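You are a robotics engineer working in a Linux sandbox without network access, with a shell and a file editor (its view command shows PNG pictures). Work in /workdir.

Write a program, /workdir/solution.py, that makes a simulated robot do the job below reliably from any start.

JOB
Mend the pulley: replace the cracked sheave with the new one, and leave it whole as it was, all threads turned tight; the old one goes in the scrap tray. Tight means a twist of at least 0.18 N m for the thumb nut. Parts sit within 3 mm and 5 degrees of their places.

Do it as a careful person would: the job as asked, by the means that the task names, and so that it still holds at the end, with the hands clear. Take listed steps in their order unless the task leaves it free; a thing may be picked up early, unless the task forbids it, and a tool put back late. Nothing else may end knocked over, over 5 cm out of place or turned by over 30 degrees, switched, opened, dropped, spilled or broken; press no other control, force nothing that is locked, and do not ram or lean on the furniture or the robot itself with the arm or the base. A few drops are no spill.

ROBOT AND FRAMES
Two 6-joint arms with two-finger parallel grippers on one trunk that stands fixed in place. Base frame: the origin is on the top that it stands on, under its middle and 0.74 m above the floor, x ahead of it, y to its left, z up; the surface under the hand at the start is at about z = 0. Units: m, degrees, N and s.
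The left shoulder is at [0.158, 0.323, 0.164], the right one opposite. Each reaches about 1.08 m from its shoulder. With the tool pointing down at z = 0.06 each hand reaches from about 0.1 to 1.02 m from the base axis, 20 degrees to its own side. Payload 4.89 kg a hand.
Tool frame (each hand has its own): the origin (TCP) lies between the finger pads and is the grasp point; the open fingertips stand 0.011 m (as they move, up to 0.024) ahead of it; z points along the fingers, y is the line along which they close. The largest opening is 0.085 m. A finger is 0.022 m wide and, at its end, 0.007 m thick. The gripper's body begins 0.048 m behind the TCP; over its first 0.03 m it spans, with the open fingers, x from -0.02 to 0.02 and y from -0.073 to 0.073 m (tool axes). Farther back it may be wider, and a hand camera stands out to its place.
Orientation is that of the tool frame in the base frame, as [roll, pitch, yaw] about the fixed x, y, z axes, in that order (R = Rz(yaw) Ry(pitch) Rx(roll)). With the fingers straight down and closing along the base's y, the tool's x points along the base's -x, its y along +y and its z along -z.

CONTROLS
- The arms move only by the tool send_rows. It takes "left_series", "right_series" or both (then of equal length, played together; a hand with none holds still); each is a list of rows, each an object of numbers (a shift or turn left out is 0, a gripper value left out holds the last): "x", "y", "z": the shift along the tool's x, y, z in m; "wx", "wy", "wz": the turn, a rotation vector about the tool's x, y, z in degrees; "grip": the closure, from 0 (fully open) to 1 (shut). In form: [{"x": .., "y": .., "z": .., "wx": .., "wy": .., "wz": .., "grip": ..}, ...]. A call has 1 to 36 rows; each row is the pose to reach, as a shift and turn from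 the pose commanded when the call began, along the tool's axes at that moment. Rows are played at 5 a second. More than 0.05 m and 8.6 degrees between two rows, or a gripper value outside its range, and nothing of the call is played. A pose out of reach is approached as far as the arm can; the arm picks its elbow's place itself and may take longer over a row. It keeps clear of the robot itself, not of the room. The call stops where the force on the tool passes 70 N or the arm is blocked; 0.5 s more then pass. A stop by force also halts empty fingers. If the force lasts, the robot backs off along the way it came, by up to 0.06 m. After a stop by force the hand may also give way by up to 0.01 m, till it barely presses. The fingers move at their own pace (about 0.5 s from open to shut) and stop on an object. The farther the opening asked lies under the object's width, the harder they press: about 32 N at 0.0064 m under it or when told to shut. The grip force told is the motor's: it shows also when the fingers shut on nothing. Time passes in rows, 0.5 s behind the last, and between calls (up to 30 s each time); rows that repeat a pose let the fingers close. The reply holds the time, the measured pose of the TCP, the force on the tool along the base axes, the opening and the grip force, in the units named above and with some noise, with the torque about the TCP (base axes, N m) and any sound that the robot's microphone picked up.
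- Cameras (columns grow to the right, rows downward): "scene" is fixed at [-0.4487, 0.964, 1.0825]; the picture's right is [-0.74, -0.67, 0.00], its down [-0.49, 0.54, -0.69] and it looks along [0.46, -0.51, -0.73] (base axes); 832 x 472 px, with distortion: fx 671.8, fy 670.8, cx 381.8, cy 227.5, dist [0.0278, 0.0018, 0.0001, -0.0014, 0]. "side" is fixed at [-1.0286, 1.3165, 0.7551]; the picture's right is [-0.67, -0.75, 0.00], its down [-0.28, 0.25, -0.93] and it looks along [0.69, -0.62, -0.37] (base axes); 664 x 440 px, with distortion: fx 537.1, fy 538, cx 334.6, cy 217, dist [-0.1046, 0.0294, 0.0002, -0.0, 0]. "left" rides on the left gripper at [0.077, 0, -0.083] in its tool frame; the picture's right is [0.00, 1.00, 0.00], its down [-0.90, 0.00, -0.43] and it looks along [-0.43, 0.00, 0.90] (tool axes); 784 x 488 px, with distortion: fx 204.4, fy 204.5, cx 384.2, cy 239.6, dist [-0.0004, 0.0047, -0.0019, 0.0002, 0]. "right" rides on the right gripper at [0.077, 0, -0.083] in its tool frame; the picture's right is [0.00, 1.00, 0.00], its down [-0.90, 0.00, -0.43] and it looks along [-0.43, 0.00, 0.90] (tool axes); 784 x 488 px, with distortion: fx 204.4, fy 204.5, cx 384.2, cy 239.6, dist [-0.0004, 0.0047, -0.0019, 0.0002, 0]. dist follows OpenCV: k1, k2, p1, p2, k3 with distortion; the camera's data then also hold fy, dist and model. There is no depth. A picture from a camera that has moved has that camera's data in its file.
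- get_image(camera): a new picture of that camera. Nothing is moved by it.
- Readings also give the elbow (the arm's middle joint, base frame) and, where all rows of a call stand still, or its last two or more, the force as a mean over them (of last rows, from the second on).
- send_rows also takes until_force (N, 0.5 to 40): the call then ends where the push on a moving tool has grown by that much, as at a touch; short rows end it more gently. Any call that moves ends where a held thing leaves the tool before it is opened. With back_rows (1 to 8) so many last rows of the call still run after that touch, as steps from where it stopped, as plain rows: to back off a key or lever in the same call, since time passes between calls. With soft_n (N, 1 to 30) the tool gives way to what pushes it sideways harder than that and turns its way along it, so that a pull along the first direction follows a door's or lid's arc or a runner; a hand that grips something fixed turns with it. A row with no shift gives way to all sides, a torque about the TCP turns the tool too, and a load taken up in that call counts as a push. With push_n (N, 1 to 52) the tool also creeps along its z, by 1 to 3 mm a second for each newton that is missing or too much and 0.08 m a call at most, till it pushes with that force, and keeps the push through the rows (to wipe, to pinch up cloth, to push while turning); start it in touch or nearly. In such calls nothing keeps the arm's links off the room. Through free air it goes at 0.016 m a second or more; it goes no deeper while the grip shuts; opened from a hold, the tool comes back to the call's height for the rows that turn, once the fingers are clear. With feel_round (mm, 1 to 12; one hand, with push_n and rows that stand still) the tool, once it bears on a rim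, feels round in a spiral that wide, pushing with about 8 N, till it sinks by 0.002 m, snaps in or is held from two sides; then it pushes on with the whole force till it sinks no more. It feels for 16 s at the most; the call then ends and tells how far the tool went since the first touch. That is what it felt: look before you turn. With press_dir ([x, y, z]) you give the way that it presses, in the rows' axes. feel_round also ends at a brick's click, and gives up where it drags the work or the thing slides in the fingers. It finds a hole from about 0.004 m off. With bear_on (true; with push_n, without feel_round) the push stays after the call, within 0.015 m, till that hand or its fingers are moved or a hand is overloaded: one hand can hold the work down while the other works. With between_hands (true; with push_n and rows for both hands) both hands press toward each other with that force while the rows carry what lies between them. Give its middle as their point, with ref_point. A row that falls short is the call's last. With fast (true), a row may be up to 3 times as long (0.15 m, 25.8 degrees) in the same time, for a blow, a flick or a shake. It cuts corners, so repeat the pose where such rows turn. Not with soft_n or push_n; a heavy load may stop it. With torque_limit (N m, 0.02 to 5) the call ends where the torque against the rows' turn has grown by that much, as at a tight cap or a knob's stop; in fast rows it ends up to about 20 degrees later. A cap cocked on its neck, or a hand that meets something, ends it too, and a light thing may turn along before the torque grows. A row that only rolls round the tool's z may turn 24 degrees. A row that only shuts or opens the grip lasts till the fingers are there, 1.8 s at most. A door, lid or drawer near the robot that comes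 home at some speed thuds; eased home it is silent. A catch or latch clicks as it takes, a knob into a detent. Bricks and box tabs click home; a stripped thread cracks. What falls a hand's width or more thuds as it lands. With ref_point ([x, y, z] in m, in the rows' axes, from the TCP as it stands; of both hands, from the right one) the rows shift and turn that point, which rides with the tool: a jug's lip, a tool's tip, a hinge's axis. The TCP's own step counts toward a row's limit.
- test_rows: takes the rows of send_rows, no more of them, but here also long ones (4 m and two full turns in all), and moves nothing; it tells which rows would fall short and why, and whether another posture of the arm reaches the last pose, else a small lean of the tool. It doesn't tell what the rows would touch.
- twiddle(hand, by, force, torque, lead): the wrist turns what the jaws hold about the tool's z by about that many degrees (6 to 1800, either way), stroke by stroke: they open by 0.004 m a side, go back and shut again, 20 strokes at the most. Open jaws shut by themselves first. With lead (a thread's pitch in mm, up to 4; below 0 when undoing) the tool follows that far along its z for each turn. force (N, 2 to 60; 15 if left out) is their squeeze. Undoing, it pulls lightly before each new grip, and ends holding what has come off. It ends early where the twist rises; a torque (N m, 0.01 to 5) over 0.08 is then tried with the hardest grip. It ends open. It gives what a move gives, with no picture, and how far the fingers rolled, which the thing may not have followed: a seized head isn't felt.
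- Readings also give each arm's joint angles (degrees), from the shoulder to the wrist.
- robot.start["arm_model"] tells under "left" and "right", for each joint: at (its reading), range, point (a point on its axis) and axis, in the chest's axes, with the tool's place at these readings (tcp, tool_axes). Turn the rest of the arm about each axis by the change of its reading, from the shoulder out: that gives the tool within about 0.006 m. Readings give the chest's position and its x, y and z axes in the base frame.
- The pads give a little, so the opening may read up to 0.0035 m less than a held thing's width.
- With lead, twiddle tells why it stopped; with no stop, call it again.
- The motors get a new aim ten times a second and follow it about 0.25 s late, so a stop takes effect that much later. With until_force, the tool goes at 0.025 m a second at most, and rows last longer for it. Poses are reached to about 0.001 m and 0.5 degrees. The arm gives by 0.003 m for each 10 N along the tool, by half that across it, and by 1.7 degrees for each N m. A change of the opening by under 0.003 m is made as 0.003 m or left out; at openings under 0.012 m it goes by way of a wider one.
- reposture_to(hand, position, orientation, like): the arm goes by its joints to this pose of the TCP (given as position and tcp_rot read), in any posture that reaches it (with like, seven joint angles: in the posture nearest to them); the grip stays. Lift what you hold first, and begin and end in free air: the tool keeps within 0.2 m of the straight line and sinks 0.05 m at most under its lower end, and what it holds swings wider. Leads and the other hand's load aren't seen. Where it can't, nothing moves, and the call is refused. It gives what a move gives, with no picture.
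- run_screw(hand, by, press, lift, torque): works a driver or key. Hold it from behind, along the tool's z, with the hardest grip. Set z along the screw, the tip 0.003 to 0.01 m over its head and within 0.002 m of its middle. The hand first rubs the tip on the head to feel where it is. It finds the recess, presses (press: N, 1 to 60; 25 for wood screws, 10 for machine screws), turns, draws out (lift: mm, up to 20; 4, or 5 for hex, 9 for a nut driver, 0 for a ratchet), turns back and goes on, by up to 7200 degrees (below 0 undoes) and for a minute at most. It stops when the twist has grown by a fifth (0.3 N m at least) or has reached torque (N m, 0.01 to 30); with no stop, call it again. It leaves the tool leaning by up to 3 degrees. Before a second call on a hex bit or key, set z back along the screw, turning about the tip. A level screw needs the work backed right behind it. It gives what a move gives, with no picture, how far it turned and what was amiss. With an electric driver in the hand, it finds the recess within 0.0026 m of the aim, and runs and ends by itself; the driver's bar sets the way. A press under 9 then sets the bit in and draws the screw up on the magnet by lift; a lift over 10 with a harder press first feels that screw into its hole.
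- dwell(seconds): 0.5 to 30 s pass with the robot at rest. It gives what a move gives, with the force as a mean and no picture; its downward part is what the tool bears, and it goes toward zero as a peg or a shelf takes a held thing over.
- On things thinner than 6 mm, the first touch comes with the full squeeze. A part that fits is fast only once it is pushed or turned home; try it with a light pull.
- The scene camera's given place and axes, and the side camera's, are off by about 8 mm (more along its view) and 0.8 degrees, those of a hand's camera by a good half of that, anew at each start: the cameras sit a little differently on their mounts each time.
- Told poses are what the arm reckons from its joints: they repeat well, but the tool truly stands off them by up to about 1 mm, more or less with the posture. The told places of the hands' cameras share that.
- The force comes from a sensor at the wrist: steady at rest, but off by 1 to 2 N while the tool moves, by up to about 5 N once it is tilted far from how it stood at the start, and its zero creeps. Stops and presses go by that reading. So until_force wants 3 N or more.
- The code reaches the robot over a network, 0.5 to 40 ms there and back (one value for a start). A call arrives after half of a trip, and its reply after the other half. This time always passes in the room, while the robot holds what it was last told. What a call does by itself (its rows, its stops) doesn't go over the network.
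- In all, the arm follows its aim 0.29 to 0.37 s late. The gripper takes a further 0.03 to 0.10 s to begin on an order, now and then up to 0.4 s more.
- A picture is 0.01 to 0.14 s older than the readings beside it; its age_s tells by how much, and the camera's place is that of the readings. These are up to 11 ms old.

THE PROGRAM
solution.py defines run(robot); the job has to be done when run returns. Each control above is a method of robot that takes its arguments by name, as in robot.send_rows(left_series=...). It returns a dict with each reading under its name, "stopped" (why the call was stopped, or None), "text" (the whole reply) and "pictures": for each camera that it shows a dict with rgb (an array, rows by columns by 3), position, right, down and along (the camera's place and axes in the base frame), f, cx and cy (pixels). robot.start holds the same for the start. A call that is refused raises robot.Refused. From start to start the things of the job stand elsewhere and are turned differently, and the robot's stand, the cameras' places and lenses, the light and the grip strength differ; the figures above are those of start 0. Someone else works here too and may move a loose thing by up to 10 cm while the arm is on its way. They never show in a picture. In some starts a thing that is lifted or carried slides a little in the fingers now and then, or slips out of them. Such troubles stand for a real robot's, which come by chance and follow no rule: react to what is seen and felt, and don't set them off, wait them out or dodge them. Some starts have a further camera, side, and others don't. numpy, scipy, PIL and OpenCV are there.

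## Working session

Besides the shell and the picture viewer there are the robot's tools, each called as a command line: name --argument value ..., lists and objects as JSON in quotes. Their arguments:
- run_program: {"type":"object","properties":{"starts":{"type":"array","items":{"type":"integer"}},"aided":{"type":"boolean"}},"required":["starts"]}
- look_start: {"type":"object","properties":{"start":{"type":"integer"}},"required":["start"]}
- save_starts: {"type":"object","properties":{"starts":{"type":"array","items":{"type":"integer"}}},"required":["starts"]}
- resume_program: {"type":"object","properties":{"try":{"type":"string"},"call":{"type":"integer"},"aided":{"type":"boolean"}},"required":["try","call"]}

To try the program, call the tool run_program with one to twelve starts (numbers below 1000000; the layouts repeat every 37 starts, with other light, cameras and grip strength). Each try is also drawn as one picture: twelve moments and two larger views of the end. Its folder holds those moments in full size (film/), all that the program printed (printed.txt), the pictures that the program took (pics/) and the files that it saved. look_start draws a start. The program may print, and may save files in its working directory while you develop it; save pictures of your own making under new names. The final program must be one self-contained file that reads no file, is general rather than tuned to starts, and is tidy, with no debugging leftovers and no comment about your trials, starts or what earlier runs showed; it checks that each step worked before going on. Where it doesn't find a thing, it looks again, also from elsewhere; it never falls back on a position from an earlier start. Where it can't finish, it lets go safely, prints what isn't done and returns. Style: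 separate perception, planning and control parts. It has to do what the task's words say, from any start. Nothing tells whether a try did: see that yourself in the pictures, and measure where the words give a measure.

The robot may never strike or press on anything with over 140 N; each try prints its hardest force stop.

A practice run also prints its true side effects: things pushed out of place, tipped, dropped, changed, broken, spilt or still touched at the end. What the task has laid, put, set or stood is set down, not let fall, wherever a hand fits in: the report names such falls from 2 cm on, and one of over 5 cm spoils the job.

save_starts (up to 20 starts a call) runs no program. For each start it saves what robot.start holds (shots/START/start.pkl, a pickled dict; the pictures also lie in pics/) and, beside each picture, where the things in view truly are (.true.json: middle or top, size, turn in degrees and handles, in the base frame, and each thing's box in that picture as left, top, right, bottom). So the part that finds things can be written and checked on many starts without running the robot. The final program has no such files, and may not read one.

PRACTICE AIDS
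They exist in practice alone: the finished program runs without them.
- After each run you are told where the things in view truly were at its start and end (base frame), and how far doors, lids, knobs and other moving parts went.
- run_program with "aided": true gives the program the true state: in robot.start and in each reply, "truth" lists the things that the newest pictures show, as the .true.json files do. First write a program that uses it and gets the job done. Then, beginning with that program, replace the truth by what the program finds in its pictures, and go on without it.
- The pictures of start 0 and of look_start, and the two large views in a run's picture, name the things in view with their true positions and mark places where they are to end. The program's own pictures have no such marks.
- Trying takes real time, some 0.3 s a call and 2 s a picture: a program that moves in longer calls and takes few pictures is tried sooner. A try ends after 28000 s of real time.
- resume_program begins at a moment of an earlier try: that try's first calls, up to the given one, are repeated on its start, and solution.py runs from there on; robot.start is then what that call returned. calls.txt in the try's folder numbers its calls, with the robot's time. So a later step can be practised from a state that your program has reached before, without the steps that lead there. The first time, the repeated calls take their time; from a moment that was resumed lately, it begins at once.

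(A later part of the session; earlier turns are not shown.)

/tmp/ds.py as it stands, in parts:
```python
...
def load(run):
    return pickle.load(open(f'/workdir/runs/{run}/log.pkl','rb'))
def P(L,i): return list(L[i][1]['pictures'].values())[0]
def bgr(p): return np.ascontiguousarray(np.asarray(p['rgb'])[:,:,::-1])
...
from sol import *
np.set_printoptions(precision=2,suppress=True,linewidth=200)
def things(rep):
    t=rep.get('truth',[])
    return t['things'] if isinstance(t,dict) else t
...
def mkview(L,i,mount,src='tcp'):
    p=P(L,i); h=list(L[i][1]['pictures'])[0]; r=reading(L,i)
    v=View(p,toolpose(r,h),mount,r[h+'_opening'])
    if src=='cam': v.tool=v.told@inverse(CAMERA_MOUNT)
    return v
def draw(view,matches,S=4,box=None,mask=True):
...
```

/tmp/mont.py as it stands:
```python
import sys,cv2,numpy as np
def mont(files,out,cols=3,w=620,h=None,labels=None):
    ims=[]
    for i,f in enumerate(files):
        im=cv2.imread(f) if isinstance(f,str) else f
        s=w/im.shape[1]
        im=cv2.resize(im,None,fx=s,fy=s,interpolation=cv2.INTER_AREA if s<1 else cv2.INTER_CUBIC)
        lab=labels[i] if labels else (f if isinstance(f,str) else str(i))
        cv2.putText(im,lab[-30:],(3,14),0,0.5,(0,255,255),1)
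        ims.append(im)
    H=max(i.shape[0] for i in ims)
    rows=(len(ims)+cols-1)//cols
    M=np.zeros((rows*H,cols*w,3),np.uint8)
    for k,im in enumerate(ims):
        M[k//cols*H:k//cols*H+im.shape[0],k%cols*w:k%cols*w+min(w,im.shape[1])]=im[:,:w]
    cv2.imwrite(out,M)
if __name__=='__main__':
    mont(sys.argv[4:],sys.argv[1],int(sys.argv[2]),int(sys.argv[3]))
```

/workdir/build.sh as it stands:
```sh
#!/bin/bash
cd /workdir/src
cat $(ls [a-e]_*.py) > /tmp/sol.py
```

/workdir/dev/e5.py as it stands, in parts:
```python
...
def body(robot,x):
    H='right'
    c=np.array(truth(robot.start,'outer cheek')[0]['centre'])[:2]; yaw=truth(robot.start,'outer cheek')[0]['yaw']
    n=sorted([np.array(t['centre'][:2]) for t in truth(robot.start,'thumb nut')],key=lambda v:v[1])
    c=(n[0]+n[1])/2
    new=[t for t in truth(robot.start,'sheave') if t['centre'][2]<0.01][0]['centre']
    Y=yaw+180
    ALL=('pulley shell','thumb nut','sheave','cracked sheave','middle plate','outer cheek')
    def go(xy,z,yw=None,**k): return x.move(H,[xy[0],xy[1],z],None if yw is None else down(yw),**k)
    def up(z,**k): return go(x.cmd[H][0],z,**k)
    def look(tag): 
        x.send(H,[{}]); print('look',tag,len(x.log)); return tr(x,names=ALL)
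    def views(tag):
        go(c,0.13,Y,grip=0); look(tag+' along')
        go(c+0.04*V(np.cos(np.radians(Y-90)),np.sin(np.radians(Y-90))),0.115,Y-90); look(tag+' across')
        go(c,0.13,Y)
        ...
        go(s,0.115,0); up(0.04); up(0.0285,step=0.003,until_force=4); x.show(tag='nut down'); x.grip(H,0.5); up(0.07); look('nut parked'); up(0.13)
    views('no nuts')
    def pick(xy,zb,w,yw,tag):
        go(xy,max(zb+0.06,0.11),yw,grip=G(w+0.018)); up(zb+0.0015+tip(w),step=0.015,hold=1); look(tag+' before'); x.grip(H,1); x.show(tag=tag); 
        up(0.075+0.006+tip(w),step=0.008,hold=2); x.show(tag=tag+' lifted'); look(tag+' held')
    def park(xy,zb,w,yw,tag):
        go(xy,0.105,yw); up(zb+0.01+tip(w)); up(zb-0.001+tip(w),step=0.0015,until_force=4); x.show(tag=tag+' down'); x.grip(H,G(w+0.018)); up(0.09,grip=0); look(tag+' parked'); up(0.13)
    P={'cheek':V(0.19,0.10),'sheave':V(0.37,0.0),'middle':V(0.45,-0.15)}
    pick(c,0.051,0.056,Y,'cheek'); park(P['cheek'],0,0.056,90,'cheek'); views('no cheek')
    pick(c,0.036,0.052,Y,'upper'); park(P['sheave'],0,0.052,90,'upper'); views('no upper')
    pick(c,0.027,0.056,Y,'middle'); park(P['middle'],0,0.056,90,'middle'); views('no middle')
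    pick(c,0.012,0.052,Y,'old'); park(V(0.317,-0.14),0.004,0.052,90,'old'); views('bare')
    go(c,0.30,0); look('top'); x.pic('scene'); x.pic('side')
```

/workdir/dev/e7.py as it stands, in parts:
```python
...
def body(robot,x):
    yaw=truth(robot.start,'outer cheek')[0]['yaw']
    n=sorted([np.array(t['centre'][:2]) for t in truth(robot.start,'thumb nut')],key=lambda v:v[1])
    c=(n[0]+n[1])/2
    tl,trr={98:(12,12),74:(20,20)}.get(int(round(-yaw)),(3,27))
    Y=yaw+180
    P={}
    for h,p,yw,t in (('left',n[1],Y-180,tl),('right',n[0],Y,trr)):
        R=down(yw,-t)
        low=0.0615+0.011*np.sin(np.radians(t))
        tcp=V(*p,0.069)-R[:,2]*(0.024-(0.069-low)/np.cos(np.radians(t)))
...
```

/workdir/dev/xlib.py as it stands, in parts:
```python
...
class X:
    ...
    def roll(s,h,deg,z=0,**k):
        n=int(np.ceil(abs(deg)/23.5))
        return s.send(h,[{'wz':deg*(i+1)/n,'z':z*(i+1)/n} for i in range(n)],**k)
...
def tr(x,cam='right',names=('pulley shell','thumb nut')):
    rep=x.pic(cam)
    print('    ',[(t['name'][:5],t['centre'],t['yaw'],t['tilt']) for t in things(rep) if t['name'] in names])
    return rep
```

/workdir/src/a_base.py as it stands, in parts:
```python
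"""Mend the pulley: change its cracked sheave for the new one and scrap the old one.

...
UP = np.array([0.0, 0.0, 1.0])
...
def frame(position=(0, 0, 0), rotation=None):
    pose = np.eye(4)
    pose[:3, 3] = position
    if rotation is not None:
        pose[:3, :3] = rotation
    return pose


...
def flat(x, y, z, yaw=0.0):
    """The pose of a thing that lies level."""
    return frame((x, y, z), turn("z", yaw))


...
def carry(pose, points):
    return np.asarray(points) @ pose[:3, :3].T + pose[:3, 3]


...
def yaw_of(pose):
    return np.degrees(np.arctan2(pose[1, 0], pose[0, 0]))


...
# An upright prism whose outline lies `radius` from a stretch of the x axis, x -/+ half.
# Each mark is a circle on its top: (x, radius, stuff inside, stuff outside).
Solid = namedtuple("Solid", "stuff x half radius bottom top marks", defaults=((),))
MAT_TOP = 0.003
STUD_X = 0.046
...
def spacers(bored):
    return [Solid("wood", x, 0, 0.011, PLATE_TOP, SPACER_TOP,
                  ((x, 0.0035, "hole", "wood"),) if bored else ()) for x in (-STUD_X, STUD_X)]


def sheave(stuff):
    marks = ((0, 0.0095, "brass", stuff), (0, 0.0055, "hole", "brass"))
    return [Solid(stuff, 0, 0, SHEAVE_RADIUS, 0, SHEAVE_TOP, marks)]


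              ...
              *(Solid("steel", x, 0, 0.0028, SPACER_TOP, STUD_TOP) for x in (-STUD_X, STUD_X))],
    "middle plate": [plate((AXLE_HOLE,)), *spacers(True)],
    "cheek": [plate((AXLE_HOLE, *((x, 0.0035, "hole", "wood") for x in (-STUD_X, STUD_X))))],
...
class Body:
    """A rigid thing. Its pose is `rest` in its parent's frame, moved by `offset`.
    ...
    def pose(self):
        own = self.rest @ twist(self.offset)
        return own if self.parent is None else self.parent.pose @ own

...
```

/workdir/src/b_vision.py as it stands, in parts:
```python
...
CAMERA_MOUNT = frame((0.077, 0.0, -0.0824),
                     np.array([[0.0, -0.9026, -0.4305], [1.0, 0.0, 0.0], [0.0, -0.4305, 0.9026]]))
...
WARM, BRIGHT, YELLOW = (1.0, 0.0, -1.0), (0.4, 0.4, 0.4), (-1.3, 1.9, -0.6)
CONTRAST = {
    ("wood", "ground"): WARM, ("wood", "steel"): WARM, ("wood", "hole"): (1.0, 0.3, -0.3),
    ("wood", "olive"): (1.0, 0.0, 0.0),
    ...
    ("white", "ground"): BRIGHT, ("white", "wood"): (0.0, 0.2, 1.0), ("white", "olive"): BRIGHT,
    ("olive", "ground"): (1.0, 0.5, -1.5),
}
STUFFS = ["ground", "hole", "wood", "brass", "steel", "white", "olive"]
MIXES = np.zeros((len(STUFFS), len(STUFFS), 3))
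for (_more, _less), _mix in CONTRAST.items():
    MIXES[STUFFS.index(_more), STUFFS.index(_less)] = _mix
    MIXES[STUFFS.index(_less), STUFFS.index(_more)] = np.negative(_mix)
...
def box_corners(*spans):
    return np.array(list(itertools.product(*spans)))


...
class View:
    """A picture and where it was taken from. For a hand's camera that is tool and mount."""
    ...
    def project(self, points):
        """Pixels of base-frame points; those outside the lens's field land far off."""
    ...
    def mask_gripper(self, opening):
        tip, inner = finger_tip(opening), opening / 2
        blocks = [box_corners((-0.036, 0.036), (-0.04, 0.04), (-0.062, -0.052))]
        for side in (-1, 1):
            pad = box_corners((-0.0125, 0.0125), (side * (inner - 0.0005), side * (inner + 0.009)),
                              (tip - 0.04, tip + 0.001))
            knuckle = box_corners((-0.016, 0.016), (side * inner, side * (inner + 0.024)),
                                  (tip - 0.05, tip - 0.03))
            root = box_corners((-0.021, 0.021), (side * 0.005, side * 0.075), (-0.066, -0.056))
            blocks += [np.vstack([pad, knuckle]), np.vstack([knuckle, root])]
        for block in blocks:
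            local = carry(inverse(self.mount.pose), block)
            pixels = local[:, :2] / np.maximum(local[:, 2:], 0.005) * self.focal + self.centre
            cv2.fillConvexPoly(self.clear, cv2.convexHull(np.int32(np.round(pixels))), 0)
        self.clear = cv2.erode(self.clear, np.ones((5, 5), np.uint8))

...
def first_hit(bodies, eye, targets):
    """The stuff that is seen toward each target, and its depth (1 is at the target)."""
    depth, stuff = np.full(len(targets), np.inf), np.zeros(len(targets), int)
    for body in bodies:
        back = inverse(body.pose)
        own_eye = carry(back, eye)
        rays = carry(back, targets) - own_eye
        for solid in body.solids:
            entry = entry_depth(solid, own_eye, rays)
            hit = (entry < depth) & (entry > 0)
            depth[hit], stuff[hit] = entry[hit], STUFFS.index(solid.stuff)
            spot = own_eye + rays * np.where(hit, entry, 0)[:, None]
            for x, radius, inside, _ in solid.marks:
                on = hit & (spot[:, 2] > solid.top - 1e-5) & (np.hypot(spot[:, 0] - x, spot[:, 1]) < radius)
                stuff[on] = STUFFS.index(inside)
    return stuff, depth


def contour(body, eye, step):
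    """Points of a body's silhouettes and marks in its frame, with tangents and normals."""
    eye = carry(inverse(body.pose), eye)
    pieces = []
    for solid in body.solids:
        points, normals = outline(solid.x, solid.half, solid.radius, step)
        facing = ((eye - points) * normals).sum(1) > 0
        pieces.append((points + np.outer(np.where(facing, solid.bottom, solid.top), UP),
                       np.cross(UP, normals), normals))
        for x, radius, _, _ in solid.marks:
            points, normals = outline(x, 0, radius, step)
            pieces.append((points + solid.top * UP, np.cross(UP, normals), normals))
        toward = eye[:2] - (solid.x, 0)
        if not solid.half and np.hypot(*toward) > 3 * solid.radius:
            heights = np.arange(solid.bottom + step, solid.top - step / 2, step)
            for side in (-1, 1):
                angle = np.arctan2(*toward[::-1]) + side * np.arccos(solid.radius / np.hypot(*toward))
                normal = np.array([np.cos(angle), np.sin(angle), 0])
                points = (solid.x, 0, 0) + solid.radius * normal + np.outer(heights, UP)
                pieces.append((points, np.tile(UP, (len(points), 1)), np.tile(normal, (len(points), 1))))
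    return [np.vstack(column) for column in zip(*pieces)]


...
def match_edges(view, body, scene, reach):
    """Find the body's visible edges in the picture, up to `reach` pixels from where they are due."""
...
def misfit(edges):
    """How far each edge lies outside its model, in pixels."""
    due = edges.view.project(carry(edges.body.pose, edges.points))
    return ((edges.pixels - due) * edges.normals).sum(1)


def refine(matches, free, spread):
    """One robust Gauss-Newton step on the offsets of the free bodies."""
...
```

View /tmp/v/a.png

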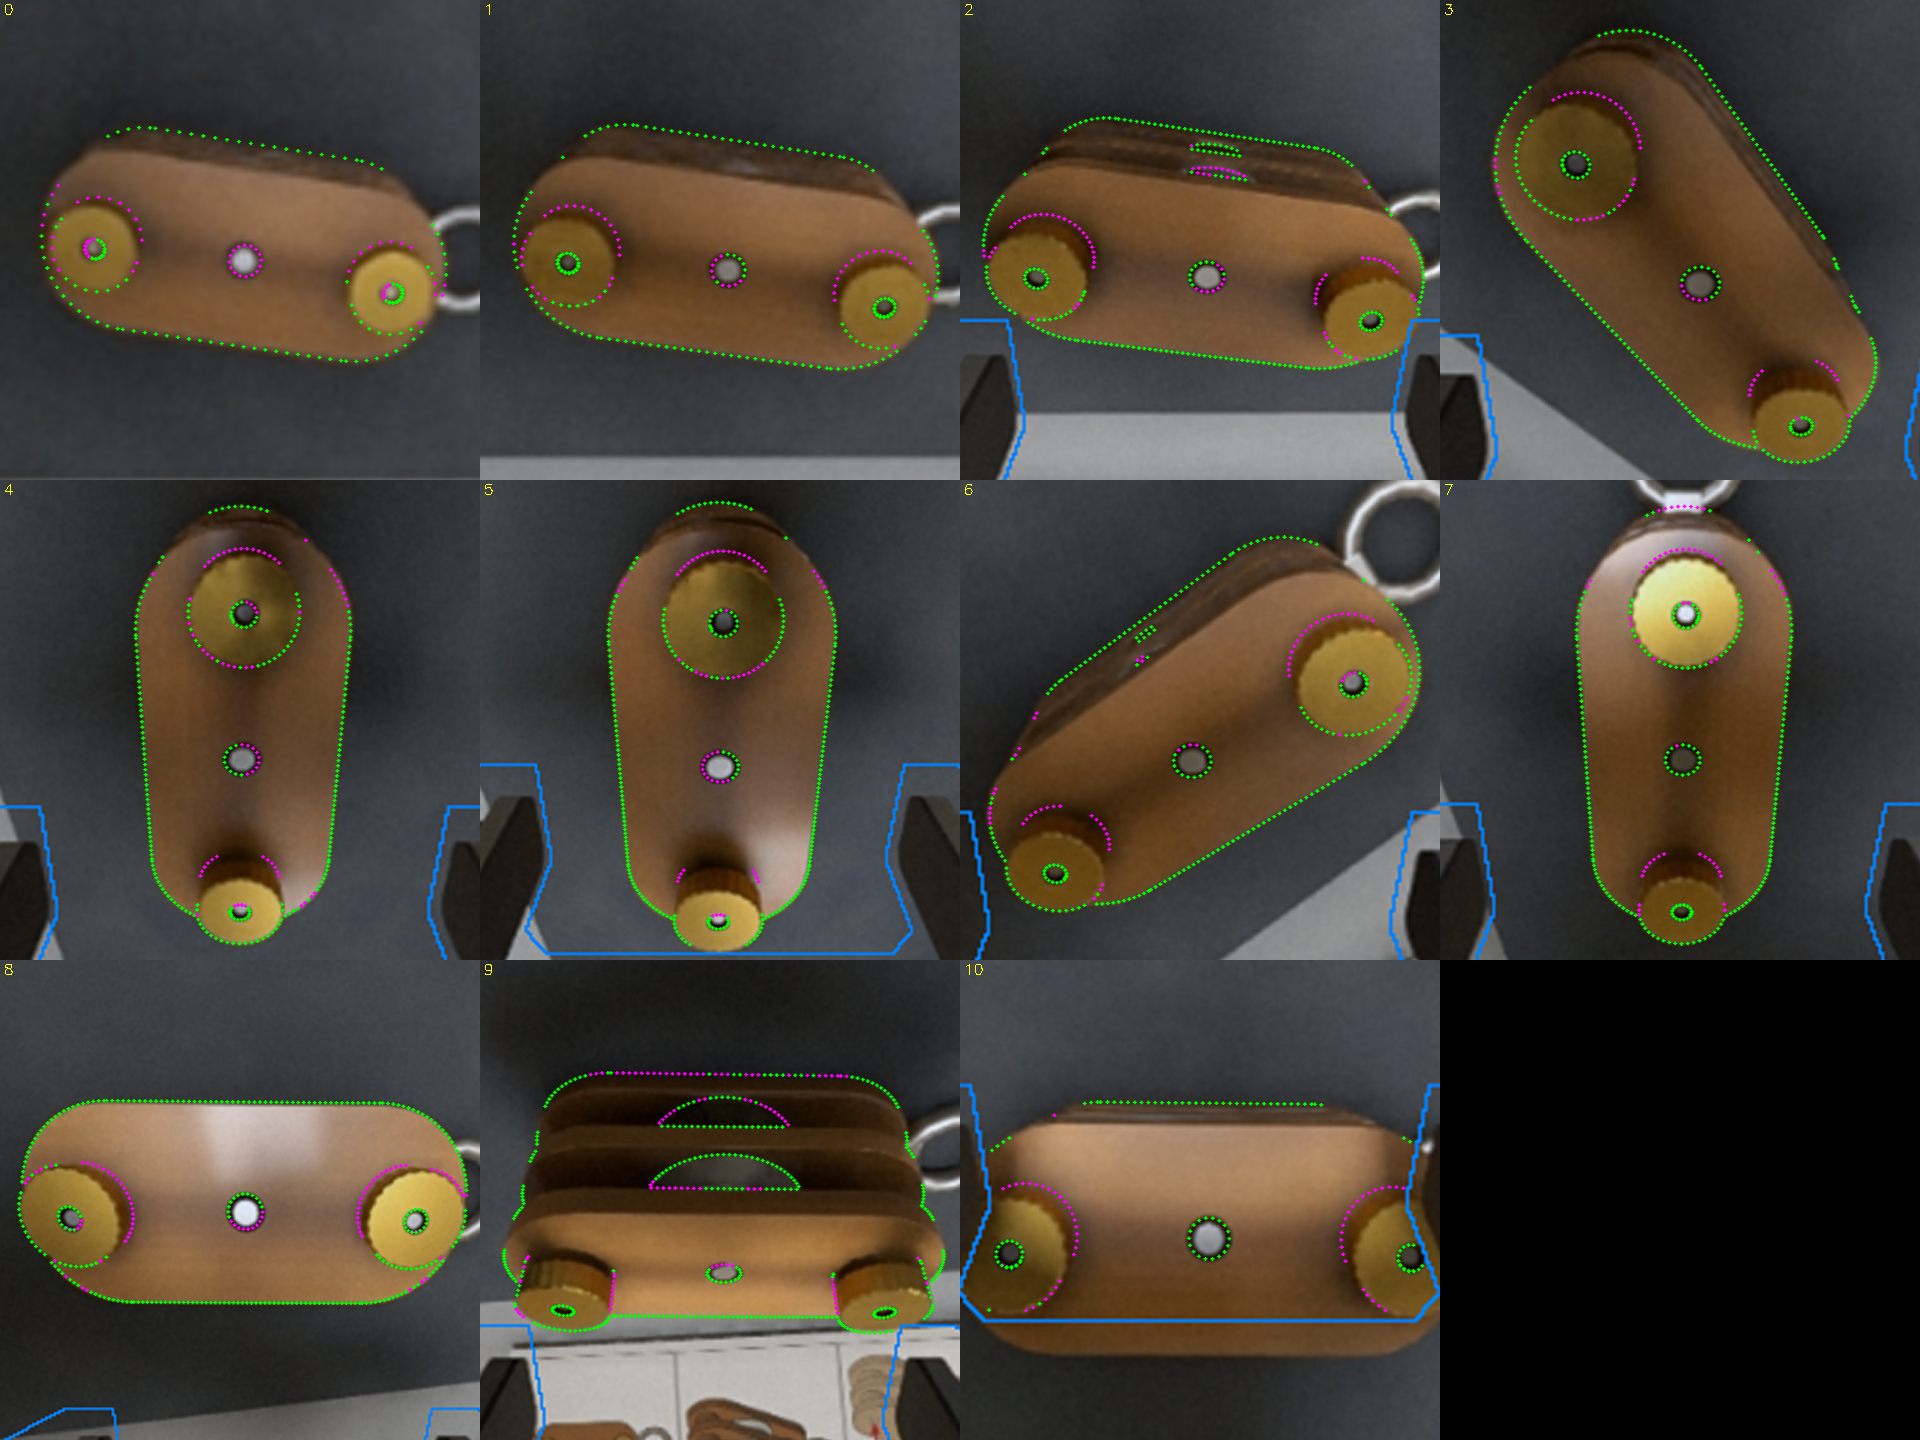

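```bash
cd /workdir/src && python3 - <<'E'
s=open('b_vision.py').read()
s=s.replace("blocks = [box_corners((-0.036, 0.036), (-0.04, 0.04), (-0.062, -0.052))]","blocks = [box_corners((-0.022, 0.022), (-0.04, 0.04), (-0.066, -0.054))]")
# faces of a nut: top rim all round
s=s.replace('''            spot = own_eye + rays * np.where(hit, entry, 0)[:, None]
            for x, radius, inside, _ in solid.marks:
                on = hit & (spot[:, 2] > solid.top - 1e-5) & (np.hypot(spot[:, 0] - x, spot[:, 1]) < radius)
                stuff[on] = STUFFS.index(inside)
''','''            spot = own_eye + rays * np.where(hit, entry, 0)[:, None]
            on_top = hit & (spot[:, 2] > solid.top - 1e-5)
            if solid.stuff in FLANKS:
                stuff[hit & ~on_top] = STUFFS.index(FLANKS[solid.stuff])
            for x, radius, inside in solid.marks:
                stuff[on_top & (np.hypot(spot[:, 0] - x, spot[:, 1]) < radius)] = STUFFS.index(inside)
''')
s=s.replace('''        facing = ((eye - points) * normals).sum(1) > 0
        pieces.append((points + np.outer(np.where(facing, solid.bottom, solid.top), UP),
                       np.cross(UP, normals), normals))
        for x, radius, _, _ in solid.marks:
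''','''        facing = ((eye - points) * normals).sum(1) > 0
        pieces.append((points + solid.top * UP, np.cross(UP, normals), normals))
        pieces.append((points[facing] + solid.bottom * UP, np.cross(UP, normals[facing]), normals[facing]))
        for x, radius, _ in solid.marks:
''')
s=s.replace('''    ("olive", "ground"): (1.0, 0.5, -1.5),
}
STUFFS = ["ground", "hole", "wood", "brass", "steel", "white", "olive"]
''','''    ("olive", "ground"): (1.0, 0.5, -1.5),
    ("brass", "knurl"): (0.0, 1.0, -0.3), ("white", "groove"): BRIGHT,
}
STUFFS = ["ground", "hole", "wood", "brass", "steel", "white", "olive", "knurl", "groove"]
FLANKS = {"brass": "knurl", "white": "groove", "olive": "groove"}
''')
open('b_vision.py','w').write(s)
s=open('a_base.py').read()
s=s.replace(', "hole", "wood")',', "hole")').replace(', "hole", "brass")',', "hole")').replace('"brass", stuff)','"brass")').replace("(x, radius, stuff inside, stuff outside)","(x, radius, stuff inside)")
open('a_base.py','w').write(s)
E
/workdir/build.sh
cat >> /tmp/ds.py <<'E'
def tpose(t,z=None):
    return flat(t['centre'][0],t['centre'][1],t['centre'][2]-t['size'][2]/2 if z is None else z,t['yaw']+180)
NAMES={'outer cheek':'cheek','thumb nut':'nut'}
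def truth_scene(rep,stack,c=None):
    th=things(rep)
    sh=[t for t in th if t['name']=='pulley shell'][0]
    p=tpose(sh,MAT_TOP)@frame((-0.0205,0,0))
    shell=Body('shell',p,[.02,.02,.0007,.1,.1,10])
    pl=[.0007,.0007,.0001,.05,.05,.7]
    al=[('cracked sheave',0,.009),('middle plate',0,.024),('sheave',0,.033),('cheek',0,.048),('nut',STUD_X,.057),('nut',-STUD_X,.057)]
    return [shell]+[Body(n,flat(x,0,z),pl if n!='nut' else [.0002,.0002,.0001,.05,.05,.1],shell) for n,x,z in al[:stack]]
def groups(ms,G):
    for m in ms:
        if not len(m.points): continue
        e=misfit(m); pw=carry(m.body.pose,m.points)
        sc=np.linalg.norm(pw-m.view.pose[:3,3],axis=1)/204.4*1000
        for p,ee,w,s in zip(m.points,e,m.weights,sc):
            r=min([np.hypot(p[0]-x,p[1]) for x in((0,) if 'sheave' in m.body.shape or m.body.shape=='nut' else(0,STUD_X,-STUD_X))])
            r=round(r*1000,1) if r<0.0135 or 'sheave' in m.body.shape else 28
            z=round(p[2]*1000) if not(m.body.shape=='shell' and r<5) else -1
            if not any(abs(p[2]-zz)<1e-5 for so in m.body.solids for zz in(so.top,so.bottom)): z=-2
            G.setdefault((m.body.shape,r,z),[]).append((ee,w,s))
def report(G):
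    for k in sorted(G):
        a=np.array(G[k]); ok=a[:,1]>0.3
        if ok.sum()>15: print(k,len(a),'found %.2f'%ok.mean(),'med px %.2f'%np.median(a[ok,0]),'mm %.2f'%np.median(a[ok,0]*a[ok,2]),'mad %.2f'%(1.48*np.median(abs(a[ok,0]-np.median(a[ok,0])))))
E
cat > /tmp/t2.py <<'E'
from ds import *
G={}; ims=[]
for run in('007_start10','007_start11','007_start4'):
    L=load(run)
    lk={' '.join(l.split()[1:-1]):int(l.split()[-1]) for l in open(f'/workdir/runs/{run}/detail.txt') if l.startswith('look')}
    mount=Body('camera',CAMERA_MOUNT,[.004]*3+[.5]*3)
    sets=[]
    for tag,n in(('whole',6),('no nuts',4),('no cheek',3),('no upper',2),('no middle',1)):
        ids=[lk[tag+' along'],lk[tag+' across']]
        sc=truth_scene(L[ids[0]][1],n); vs=[mkview(L,i,mount) for i in ids]
        sets.append((tag,sc,vs))
    free=[mount]+[b for _,sc,_ in sets for b in sc]
    for reach in(10,8,5,3,2,1.5):
        ms=[match_edges(v,b,sc,reach) for _,sc,vs in sets for v in vs for b in sc]
        for sp in(reach,reach/2,reach/2): refine(ms,free,sp)
    print(run,'mount',mount.offset[:3]*1000,np.degrees(mount.offset[3:]))
    for tag,sc,vs in sets: print('  ',tag,sc[0].pose[:3,3]*1000,round(yaw_of(sc[0].pose),2),[b.offset[:2].round(4)*1000 for b in sc[1:]][-2:])
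    groups(ms,G)
    if run=='007_start11': ims=[draw(v,ms) for _,_,vs in sets for v in vs]
report(G)
mont(ims,'/tmp/v/a.png',4,480)
E
cd /tmp && python3 t2.py
```

```text
007_start10 mount [-3.    3.34 -2.58] [-0.16  0.46  0.2 ]
   whole [299.22 118.95   2.51] 105.97 [array([-0.2, -0. ]), array([ 0.3, -0. ])]
   no nuts [302.8  119.07   2.94] 111.26 [array([0., 0.]), array([ 0.2, -0.1])]
   no cheek [299.91 117.49   2.94] 107.1 [array([-0., -0.]), array([-0.1,  0.3])]
   no upper [300.09 117.31   3.45] 107.08 [array([0., 0.]), array([0.4, 0. ])]
   no middle [299.89 117.58   3.04] 107.06 [array([-0.5,  0.2])]
007_start11 mount [-1.17  1.43  2.2 ] [-0.   -0.6  -0.25]
   whole [339.48 111.66   2.58] 73.39 [array([-0.2, -0. ]), array([ 0.2, -0.1])]
   no nuts [339.95 111.38   2.91] 75.1 [array([0., 0.]), array([0. , 0.3])]
   no cheek [339.28 111.38   3.25] 74.55 [array([-0.2,  0.2]), array([-0.2,  0.6])]
   no upper [339.21 111.51   3.28] 74.44 [array([0., 0.]), array([-0. ,  0.3])]
   no middle [339.07 111.35   2.99] 74.32 [array([-0.1, -0.1])]
007_start4 mount [-1.91 -2.04 -0.4 ] [0.24 0.42 0.25]
   whole [316.8  149.99   2.96] 81.28 [array([-0.2, -0. ]), array([ 0.2, -0.1])]
   no nuts [317.25 149.46   3.06] 81.94 [array([0., 0.]), array([-0.3,  0.1])]
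   no cheek [317.38 149.32   3.09] 81.95 [array([-0. ,  0.4]), array([-0.1, -0.1])]
   no upper [317.32 149.25   3.23] 81.98 [array([0., 0.]), array([0. , 0.4])]
   no middle [316.68 149.09   2.69] 81.89 [array([-0.1, -0.1])]
('cheek', np.float64(5.0), 9) 220 found 1.00 med px 0.77 mm 0.58 mad 0.28
('cheek', 28, 9) 1762 found 1.00 med px 0.01 mm 0.01 mad 0.29
('cracked sheave', np.float64(5.5), 14) 62 found 0.98 med px 0.49 mm 0.44 mad 0.38
('cracked sheave', np.float64(9.5), 14) 148 found 0.96 med px 0.48 mm 0.44 mad 0.41
('cracked sheave', np.float64(26.0), 14) 322 found 0.62 med px -0.13 mm -0.12 mad 0.28
('middle plate', np.float64(3.5), 24) 53 found 0.94 med px -0.01 mm -0.01 mad 0.26
('middle plate', np.float64(5.0), 9) 34 found 0.94 med px 0.73 mm 0.60 mad 0.24
('middle plate', np.float64(11.0), 24) 60 found 1.00 med px 1.06 mm 1.09 mad 0.36
('middle plate', 28, 9) 1523 found 1.00 med px 0.06 mm 0.06 mad 0.32
('nut', np.float64(3.0), 13) 192 found 0.96 med px 0.36 mm 0.27 mad 0.35
('nut', np.float64(13.0), 13) 552 found 0.83 med px -0.54 mm -0.40 mad 0.49
('sheave', np.float64(5.5), 14) 71 found 0.79 med px 1.01 mm 0.77 mad 0.17
('sheave', np.float64(9.5), 14) 187 found 0.96 med px 0.30 mm 0.24 mad 0.29
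('sheave', np.float64(26.0), 14) 462 found 1.00 med px -0.31 mm -0.25 mad 0.31
('shell', np.float64(2.8), -2) 287 found 0.87 med px 0.09 mm 0.07 mad 0.50
('shell', np.float64(2.8), -1) 406 found 0.79 med px -0.24 mm -0.17 mad 0.98
('shell', np.float64(4.0), -2) 24 found 0.83 med px 1.15 mm 0.99 mad 0.20
('shell', np.float64(4.0), -1) 101 found 0.94 med px -0.30 mm -0.22 mad 0.44
('shell', np.float64(11.0), 24) 21 found 1.00 med px 0.36 mm 0.40 mad 0.20
('shell', 28, 0) 37 found 1.00 med px -0.41 mm -0.42 mad 0.17
('shell', 28, 9) 692 found 1.00 med px 0.04 mm 0.04 mad 0.27
```

View /tmp/v/a.png

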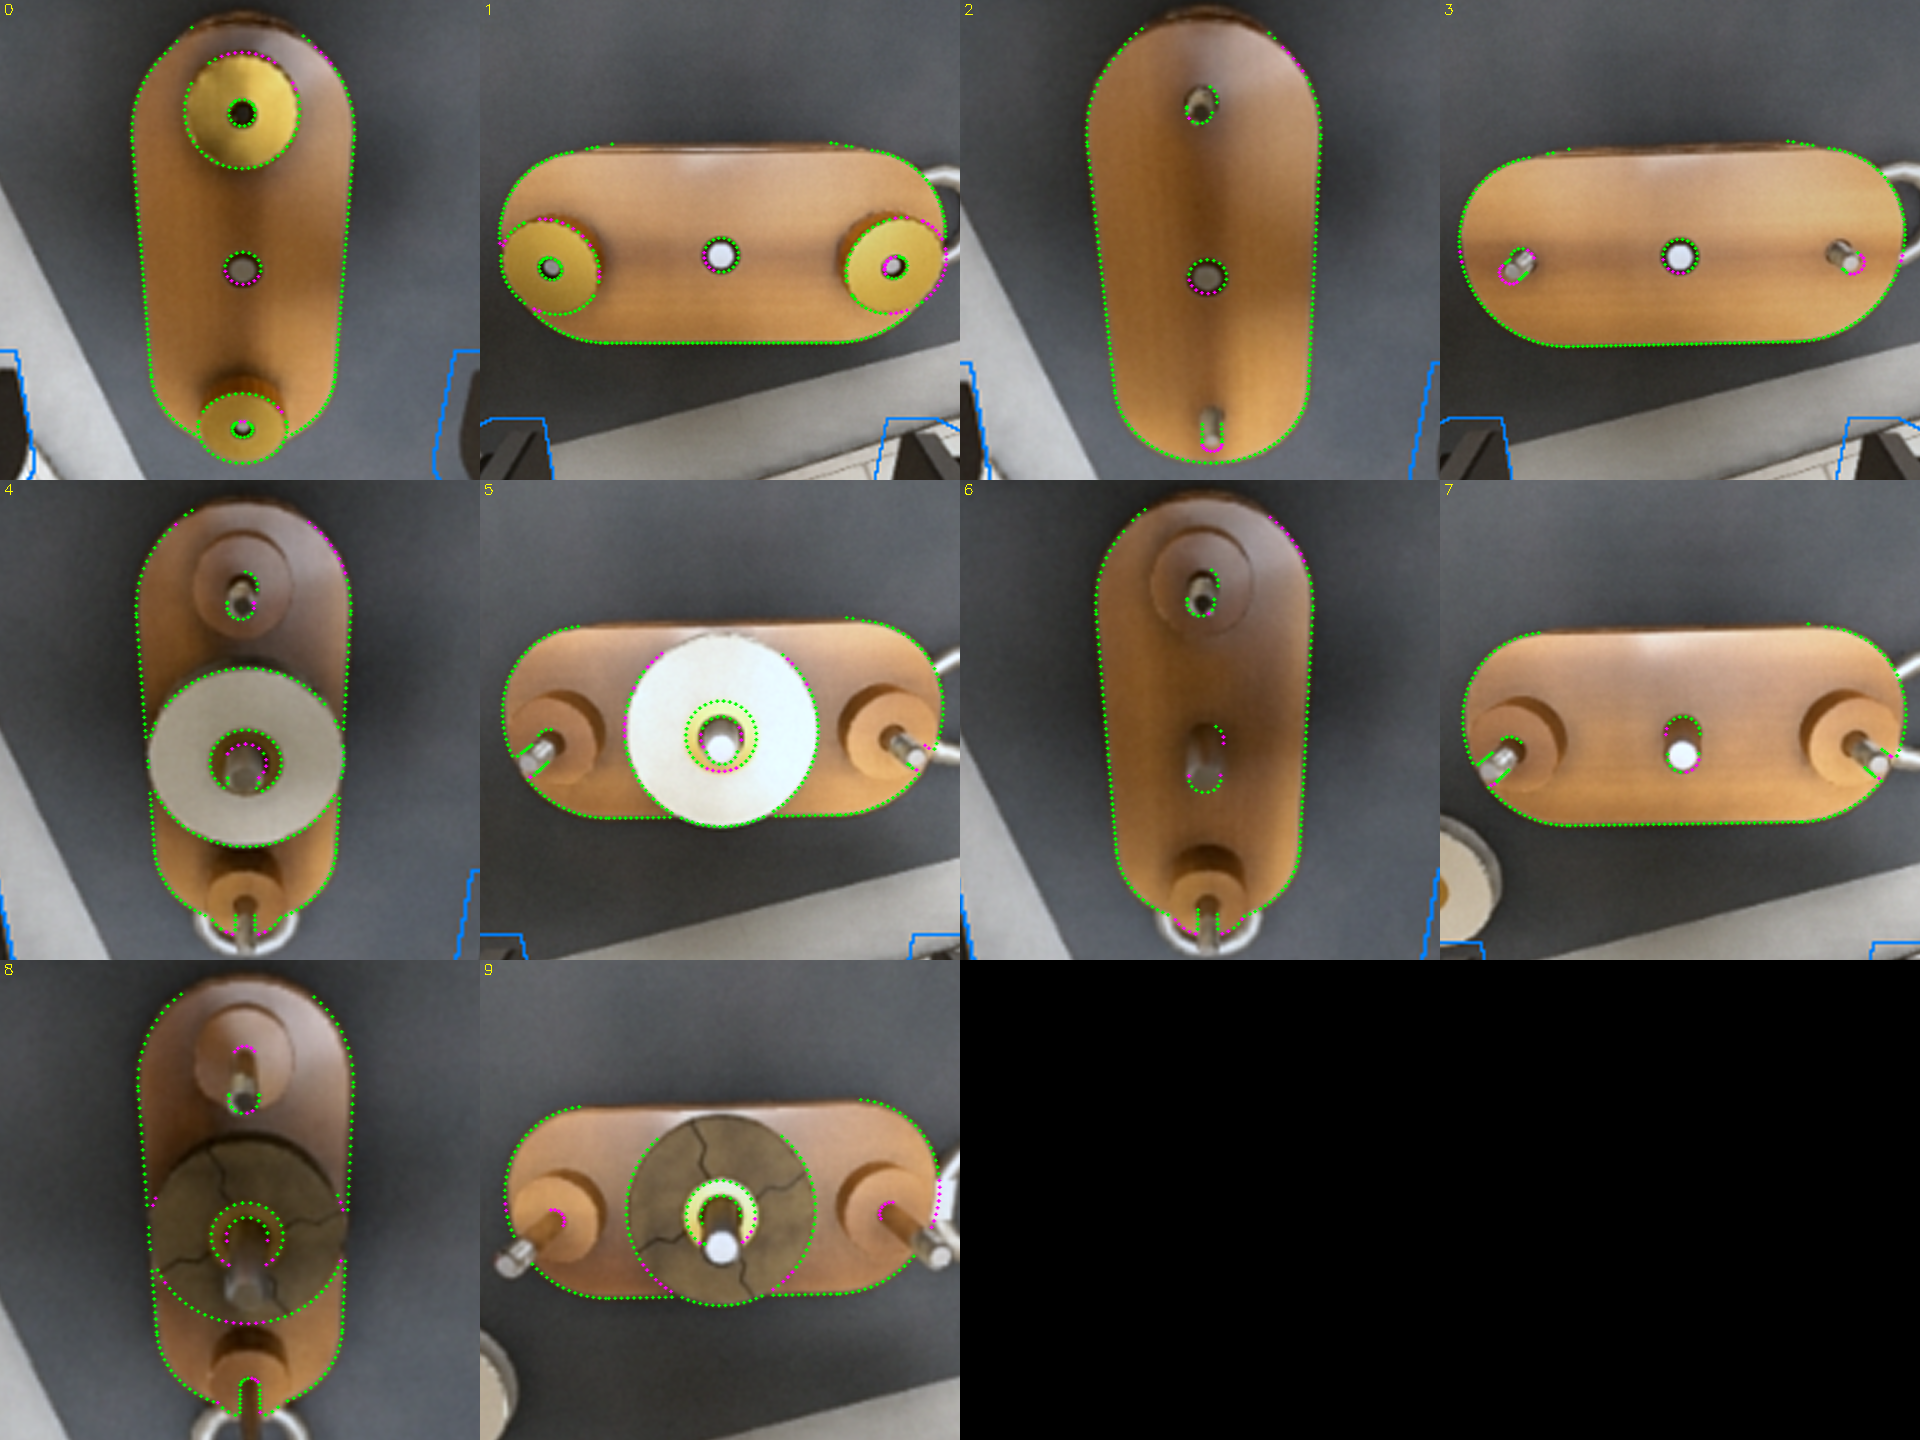

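```bash
cat > /tmp/t3.py <<'E'
from ds import *
ims=[]
for run,i,c,h in(('007_start10',116,(190,225),40),('007_start10',105,(372,212),22),('007_start10',105,(388,338),22),('007_start10',169,(322,202),22),('007_start10',169,(474,182),36),('007_start10',105,(588,70),56),('007_start10',44,(387,280),40),('007_start10',155,(330,45),56)):
    L=load(run); im=bgr(P(L,i)); ims.append(cv2.resize(im[max(c[1]-h,0):c[1]+h,c[0]-h:c[0]+h],(400,400),interpolation=cv2.INTER_CUBIC))
mont(ims,'/tmp/v/a.png',4,400)
E
cd /tmp; python3 t3.py
```

```text
(no output)
```

View /tmp/v/a.png

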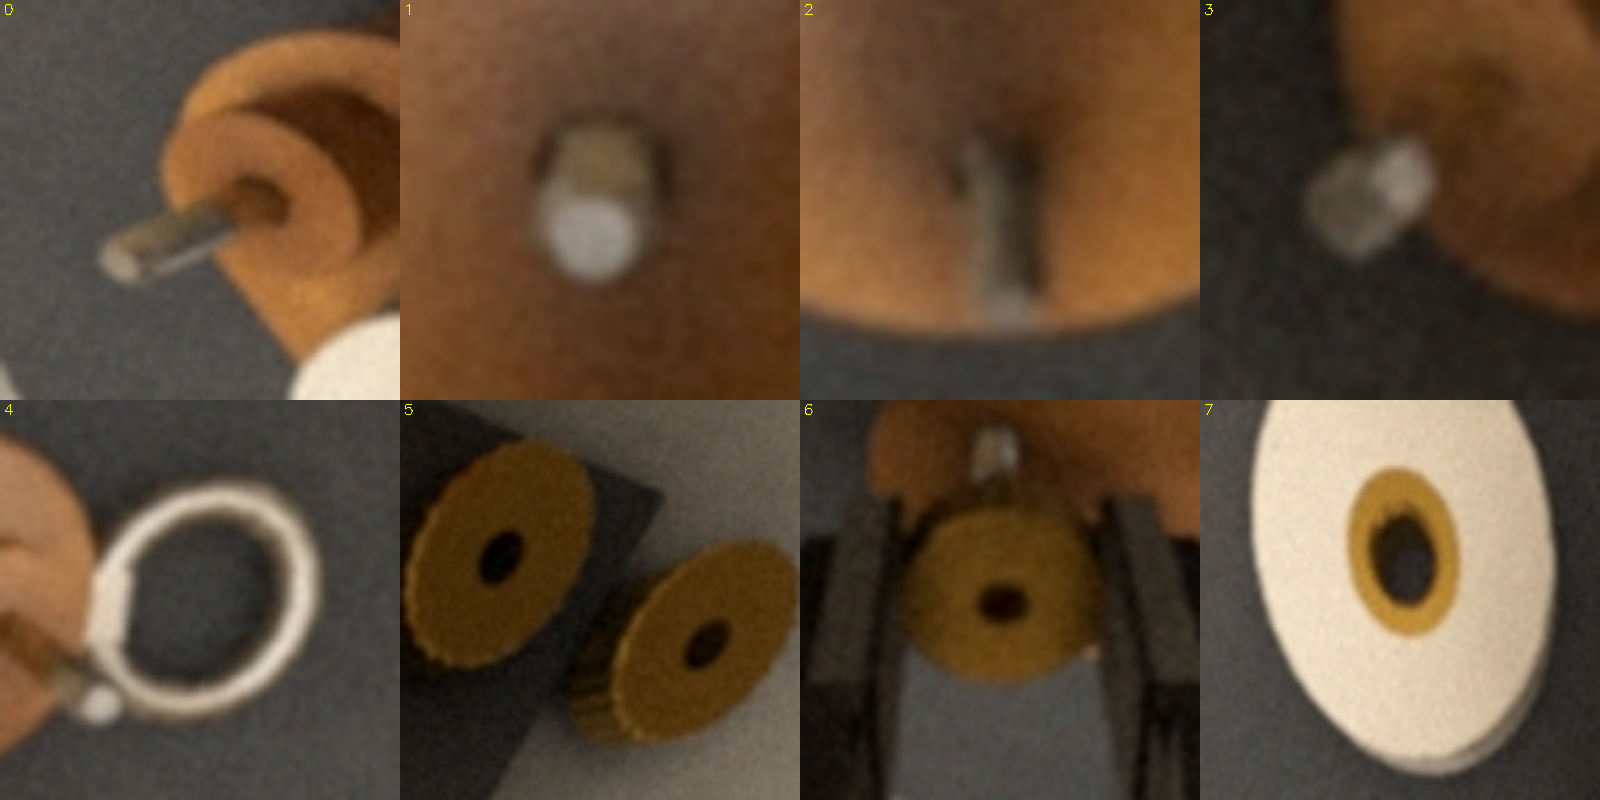

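```bash
cat >> /tmp/ds.py <<'E'
import json,glob
def shot(i):
    s=pickle.load(open(f'/workdir/shots/{i}/start.pkl','rb')); th={}
    for f in glob.glob(f'/workdir/shots/{i}/pics/*.true.json'):
        for t in json.load(open(f))['things']: th[(t['name'],tuple(t.get('centre',t.get('top'))))]=t
    return s,list(th.values())
def named(th,n): return [t for t in th if t['name']==n]
def u8(v): return np.clip(v.image[:,:,::-1],0,255).astype(np.uint8).copy()
def poly(im,v,pts,col=(0,255,0)):
    pts=np.array(pts,float); pts=np.vstack([np.linspace(a,b,20) for a,b in zip(pts,np.roll(pts,-1,0))])
    for q in v.project(pts):
        if q[0]>-1e3: cv2.circle(im,(int(q[0]),int(q[1])),1,col,-1)
E
cat > /tmp/t4.py <<'E'
from ds import *
ims=[]
for i in range(37):
    s,th=shot(i)
    lf=named(th,'leaflet')[0]; tr=(named(th,'scrap')+named(th,'scrap tray')+[None])[0]
    F=flat(*lf['centre'][:2],0,lf['yaw']+90)
    c=carry(F,[(-0.0965,-0.21,0),(-0.0965,0.21,0)])
    mx=tr.get('centre',tr.get('top'))[0] if tr else np.nan
    sp=[t for t in named(th,'sheave') if t['centre'][2]<0.01]
    print(i,'mat front %.3f'%(mx+.11),'corners',c[:,:2].round(3).ravel(),'spare',sp[0]['centre'][:2] if sp else None) if i%3==0 else None
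    if i in(0,3,6,22):
        for cam in('scene','right'):
            v=View(s['pictures'][cam]); im=u8(v)
            poly(im,v,carry(F,[(-0.0965,-0.21,0),(-0.0965,0.21,0),(0.0375,0.21,0.265),(0.0375,-0.21,0.265)]))
            poly(im,v,[(mx+a,0.14+b,0.003) for a,b in((-.11,-.18),(-.11,.18),(.11,.18),(.11,-.18))],(255,0,255))
            ims.append(im)
mont(ims,'/tmp/v/a.png',4,500)
E
cd /tmp; sed -i 's/precision=2/precision=3/' ds.py; python3 t4.py
```

```text
0 mat front 0.227 corners [0.303 0.    0.296 0.42 ] spare [-0.051, 0.469]
3 mat front 0.427 corners [ 0.427 -0.165  0.463  0.254] spare [0.248, 0.43]
6 mat front 0.327 corners [ 0.314 -0.167  0.401  0.243] spare [0.218, 0.52]
9 mat front 0.427 corners [0.445 0.046 0.511 0.461] spare [0.384, 0.408]
12 mat front 0.327 corners [ 0.354 -0.089  0.354  0.331] spare [0.085, 0.276]
15 mat front 0.277 corners [0.312 0.01  0.371 0.426] spare [0.028, 0.231]
18 mat front 0.327 corners [ 0.423 -0.023  0.357  0.392] spare [0.035, 0.242]
21 mat front 0.277 corners [ 0.304 -0.096  0.34   0.323] spare [0.265, 0.395]
24 mat front 0.377 corners [0.396 0.026 0.432 0.445] spare [0.265, 0.406]
27 mat front 0.327 corners [ 0.412 -0.107  0.383  0.312] spare [0.202, 0.399]
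30 mat front 0.227 corners [ 0.299 -0.092  0.277  0.328] spare [-0.076, 0.44]
33 mat front 0.427 corners [ 0.442 -0.044  0.486  0.374] spare [0.306, 0.429]
36 mat front 0.277 corners [ 0.289 -0.013  0.318  0.406] spare [0.225, 0.417]
```

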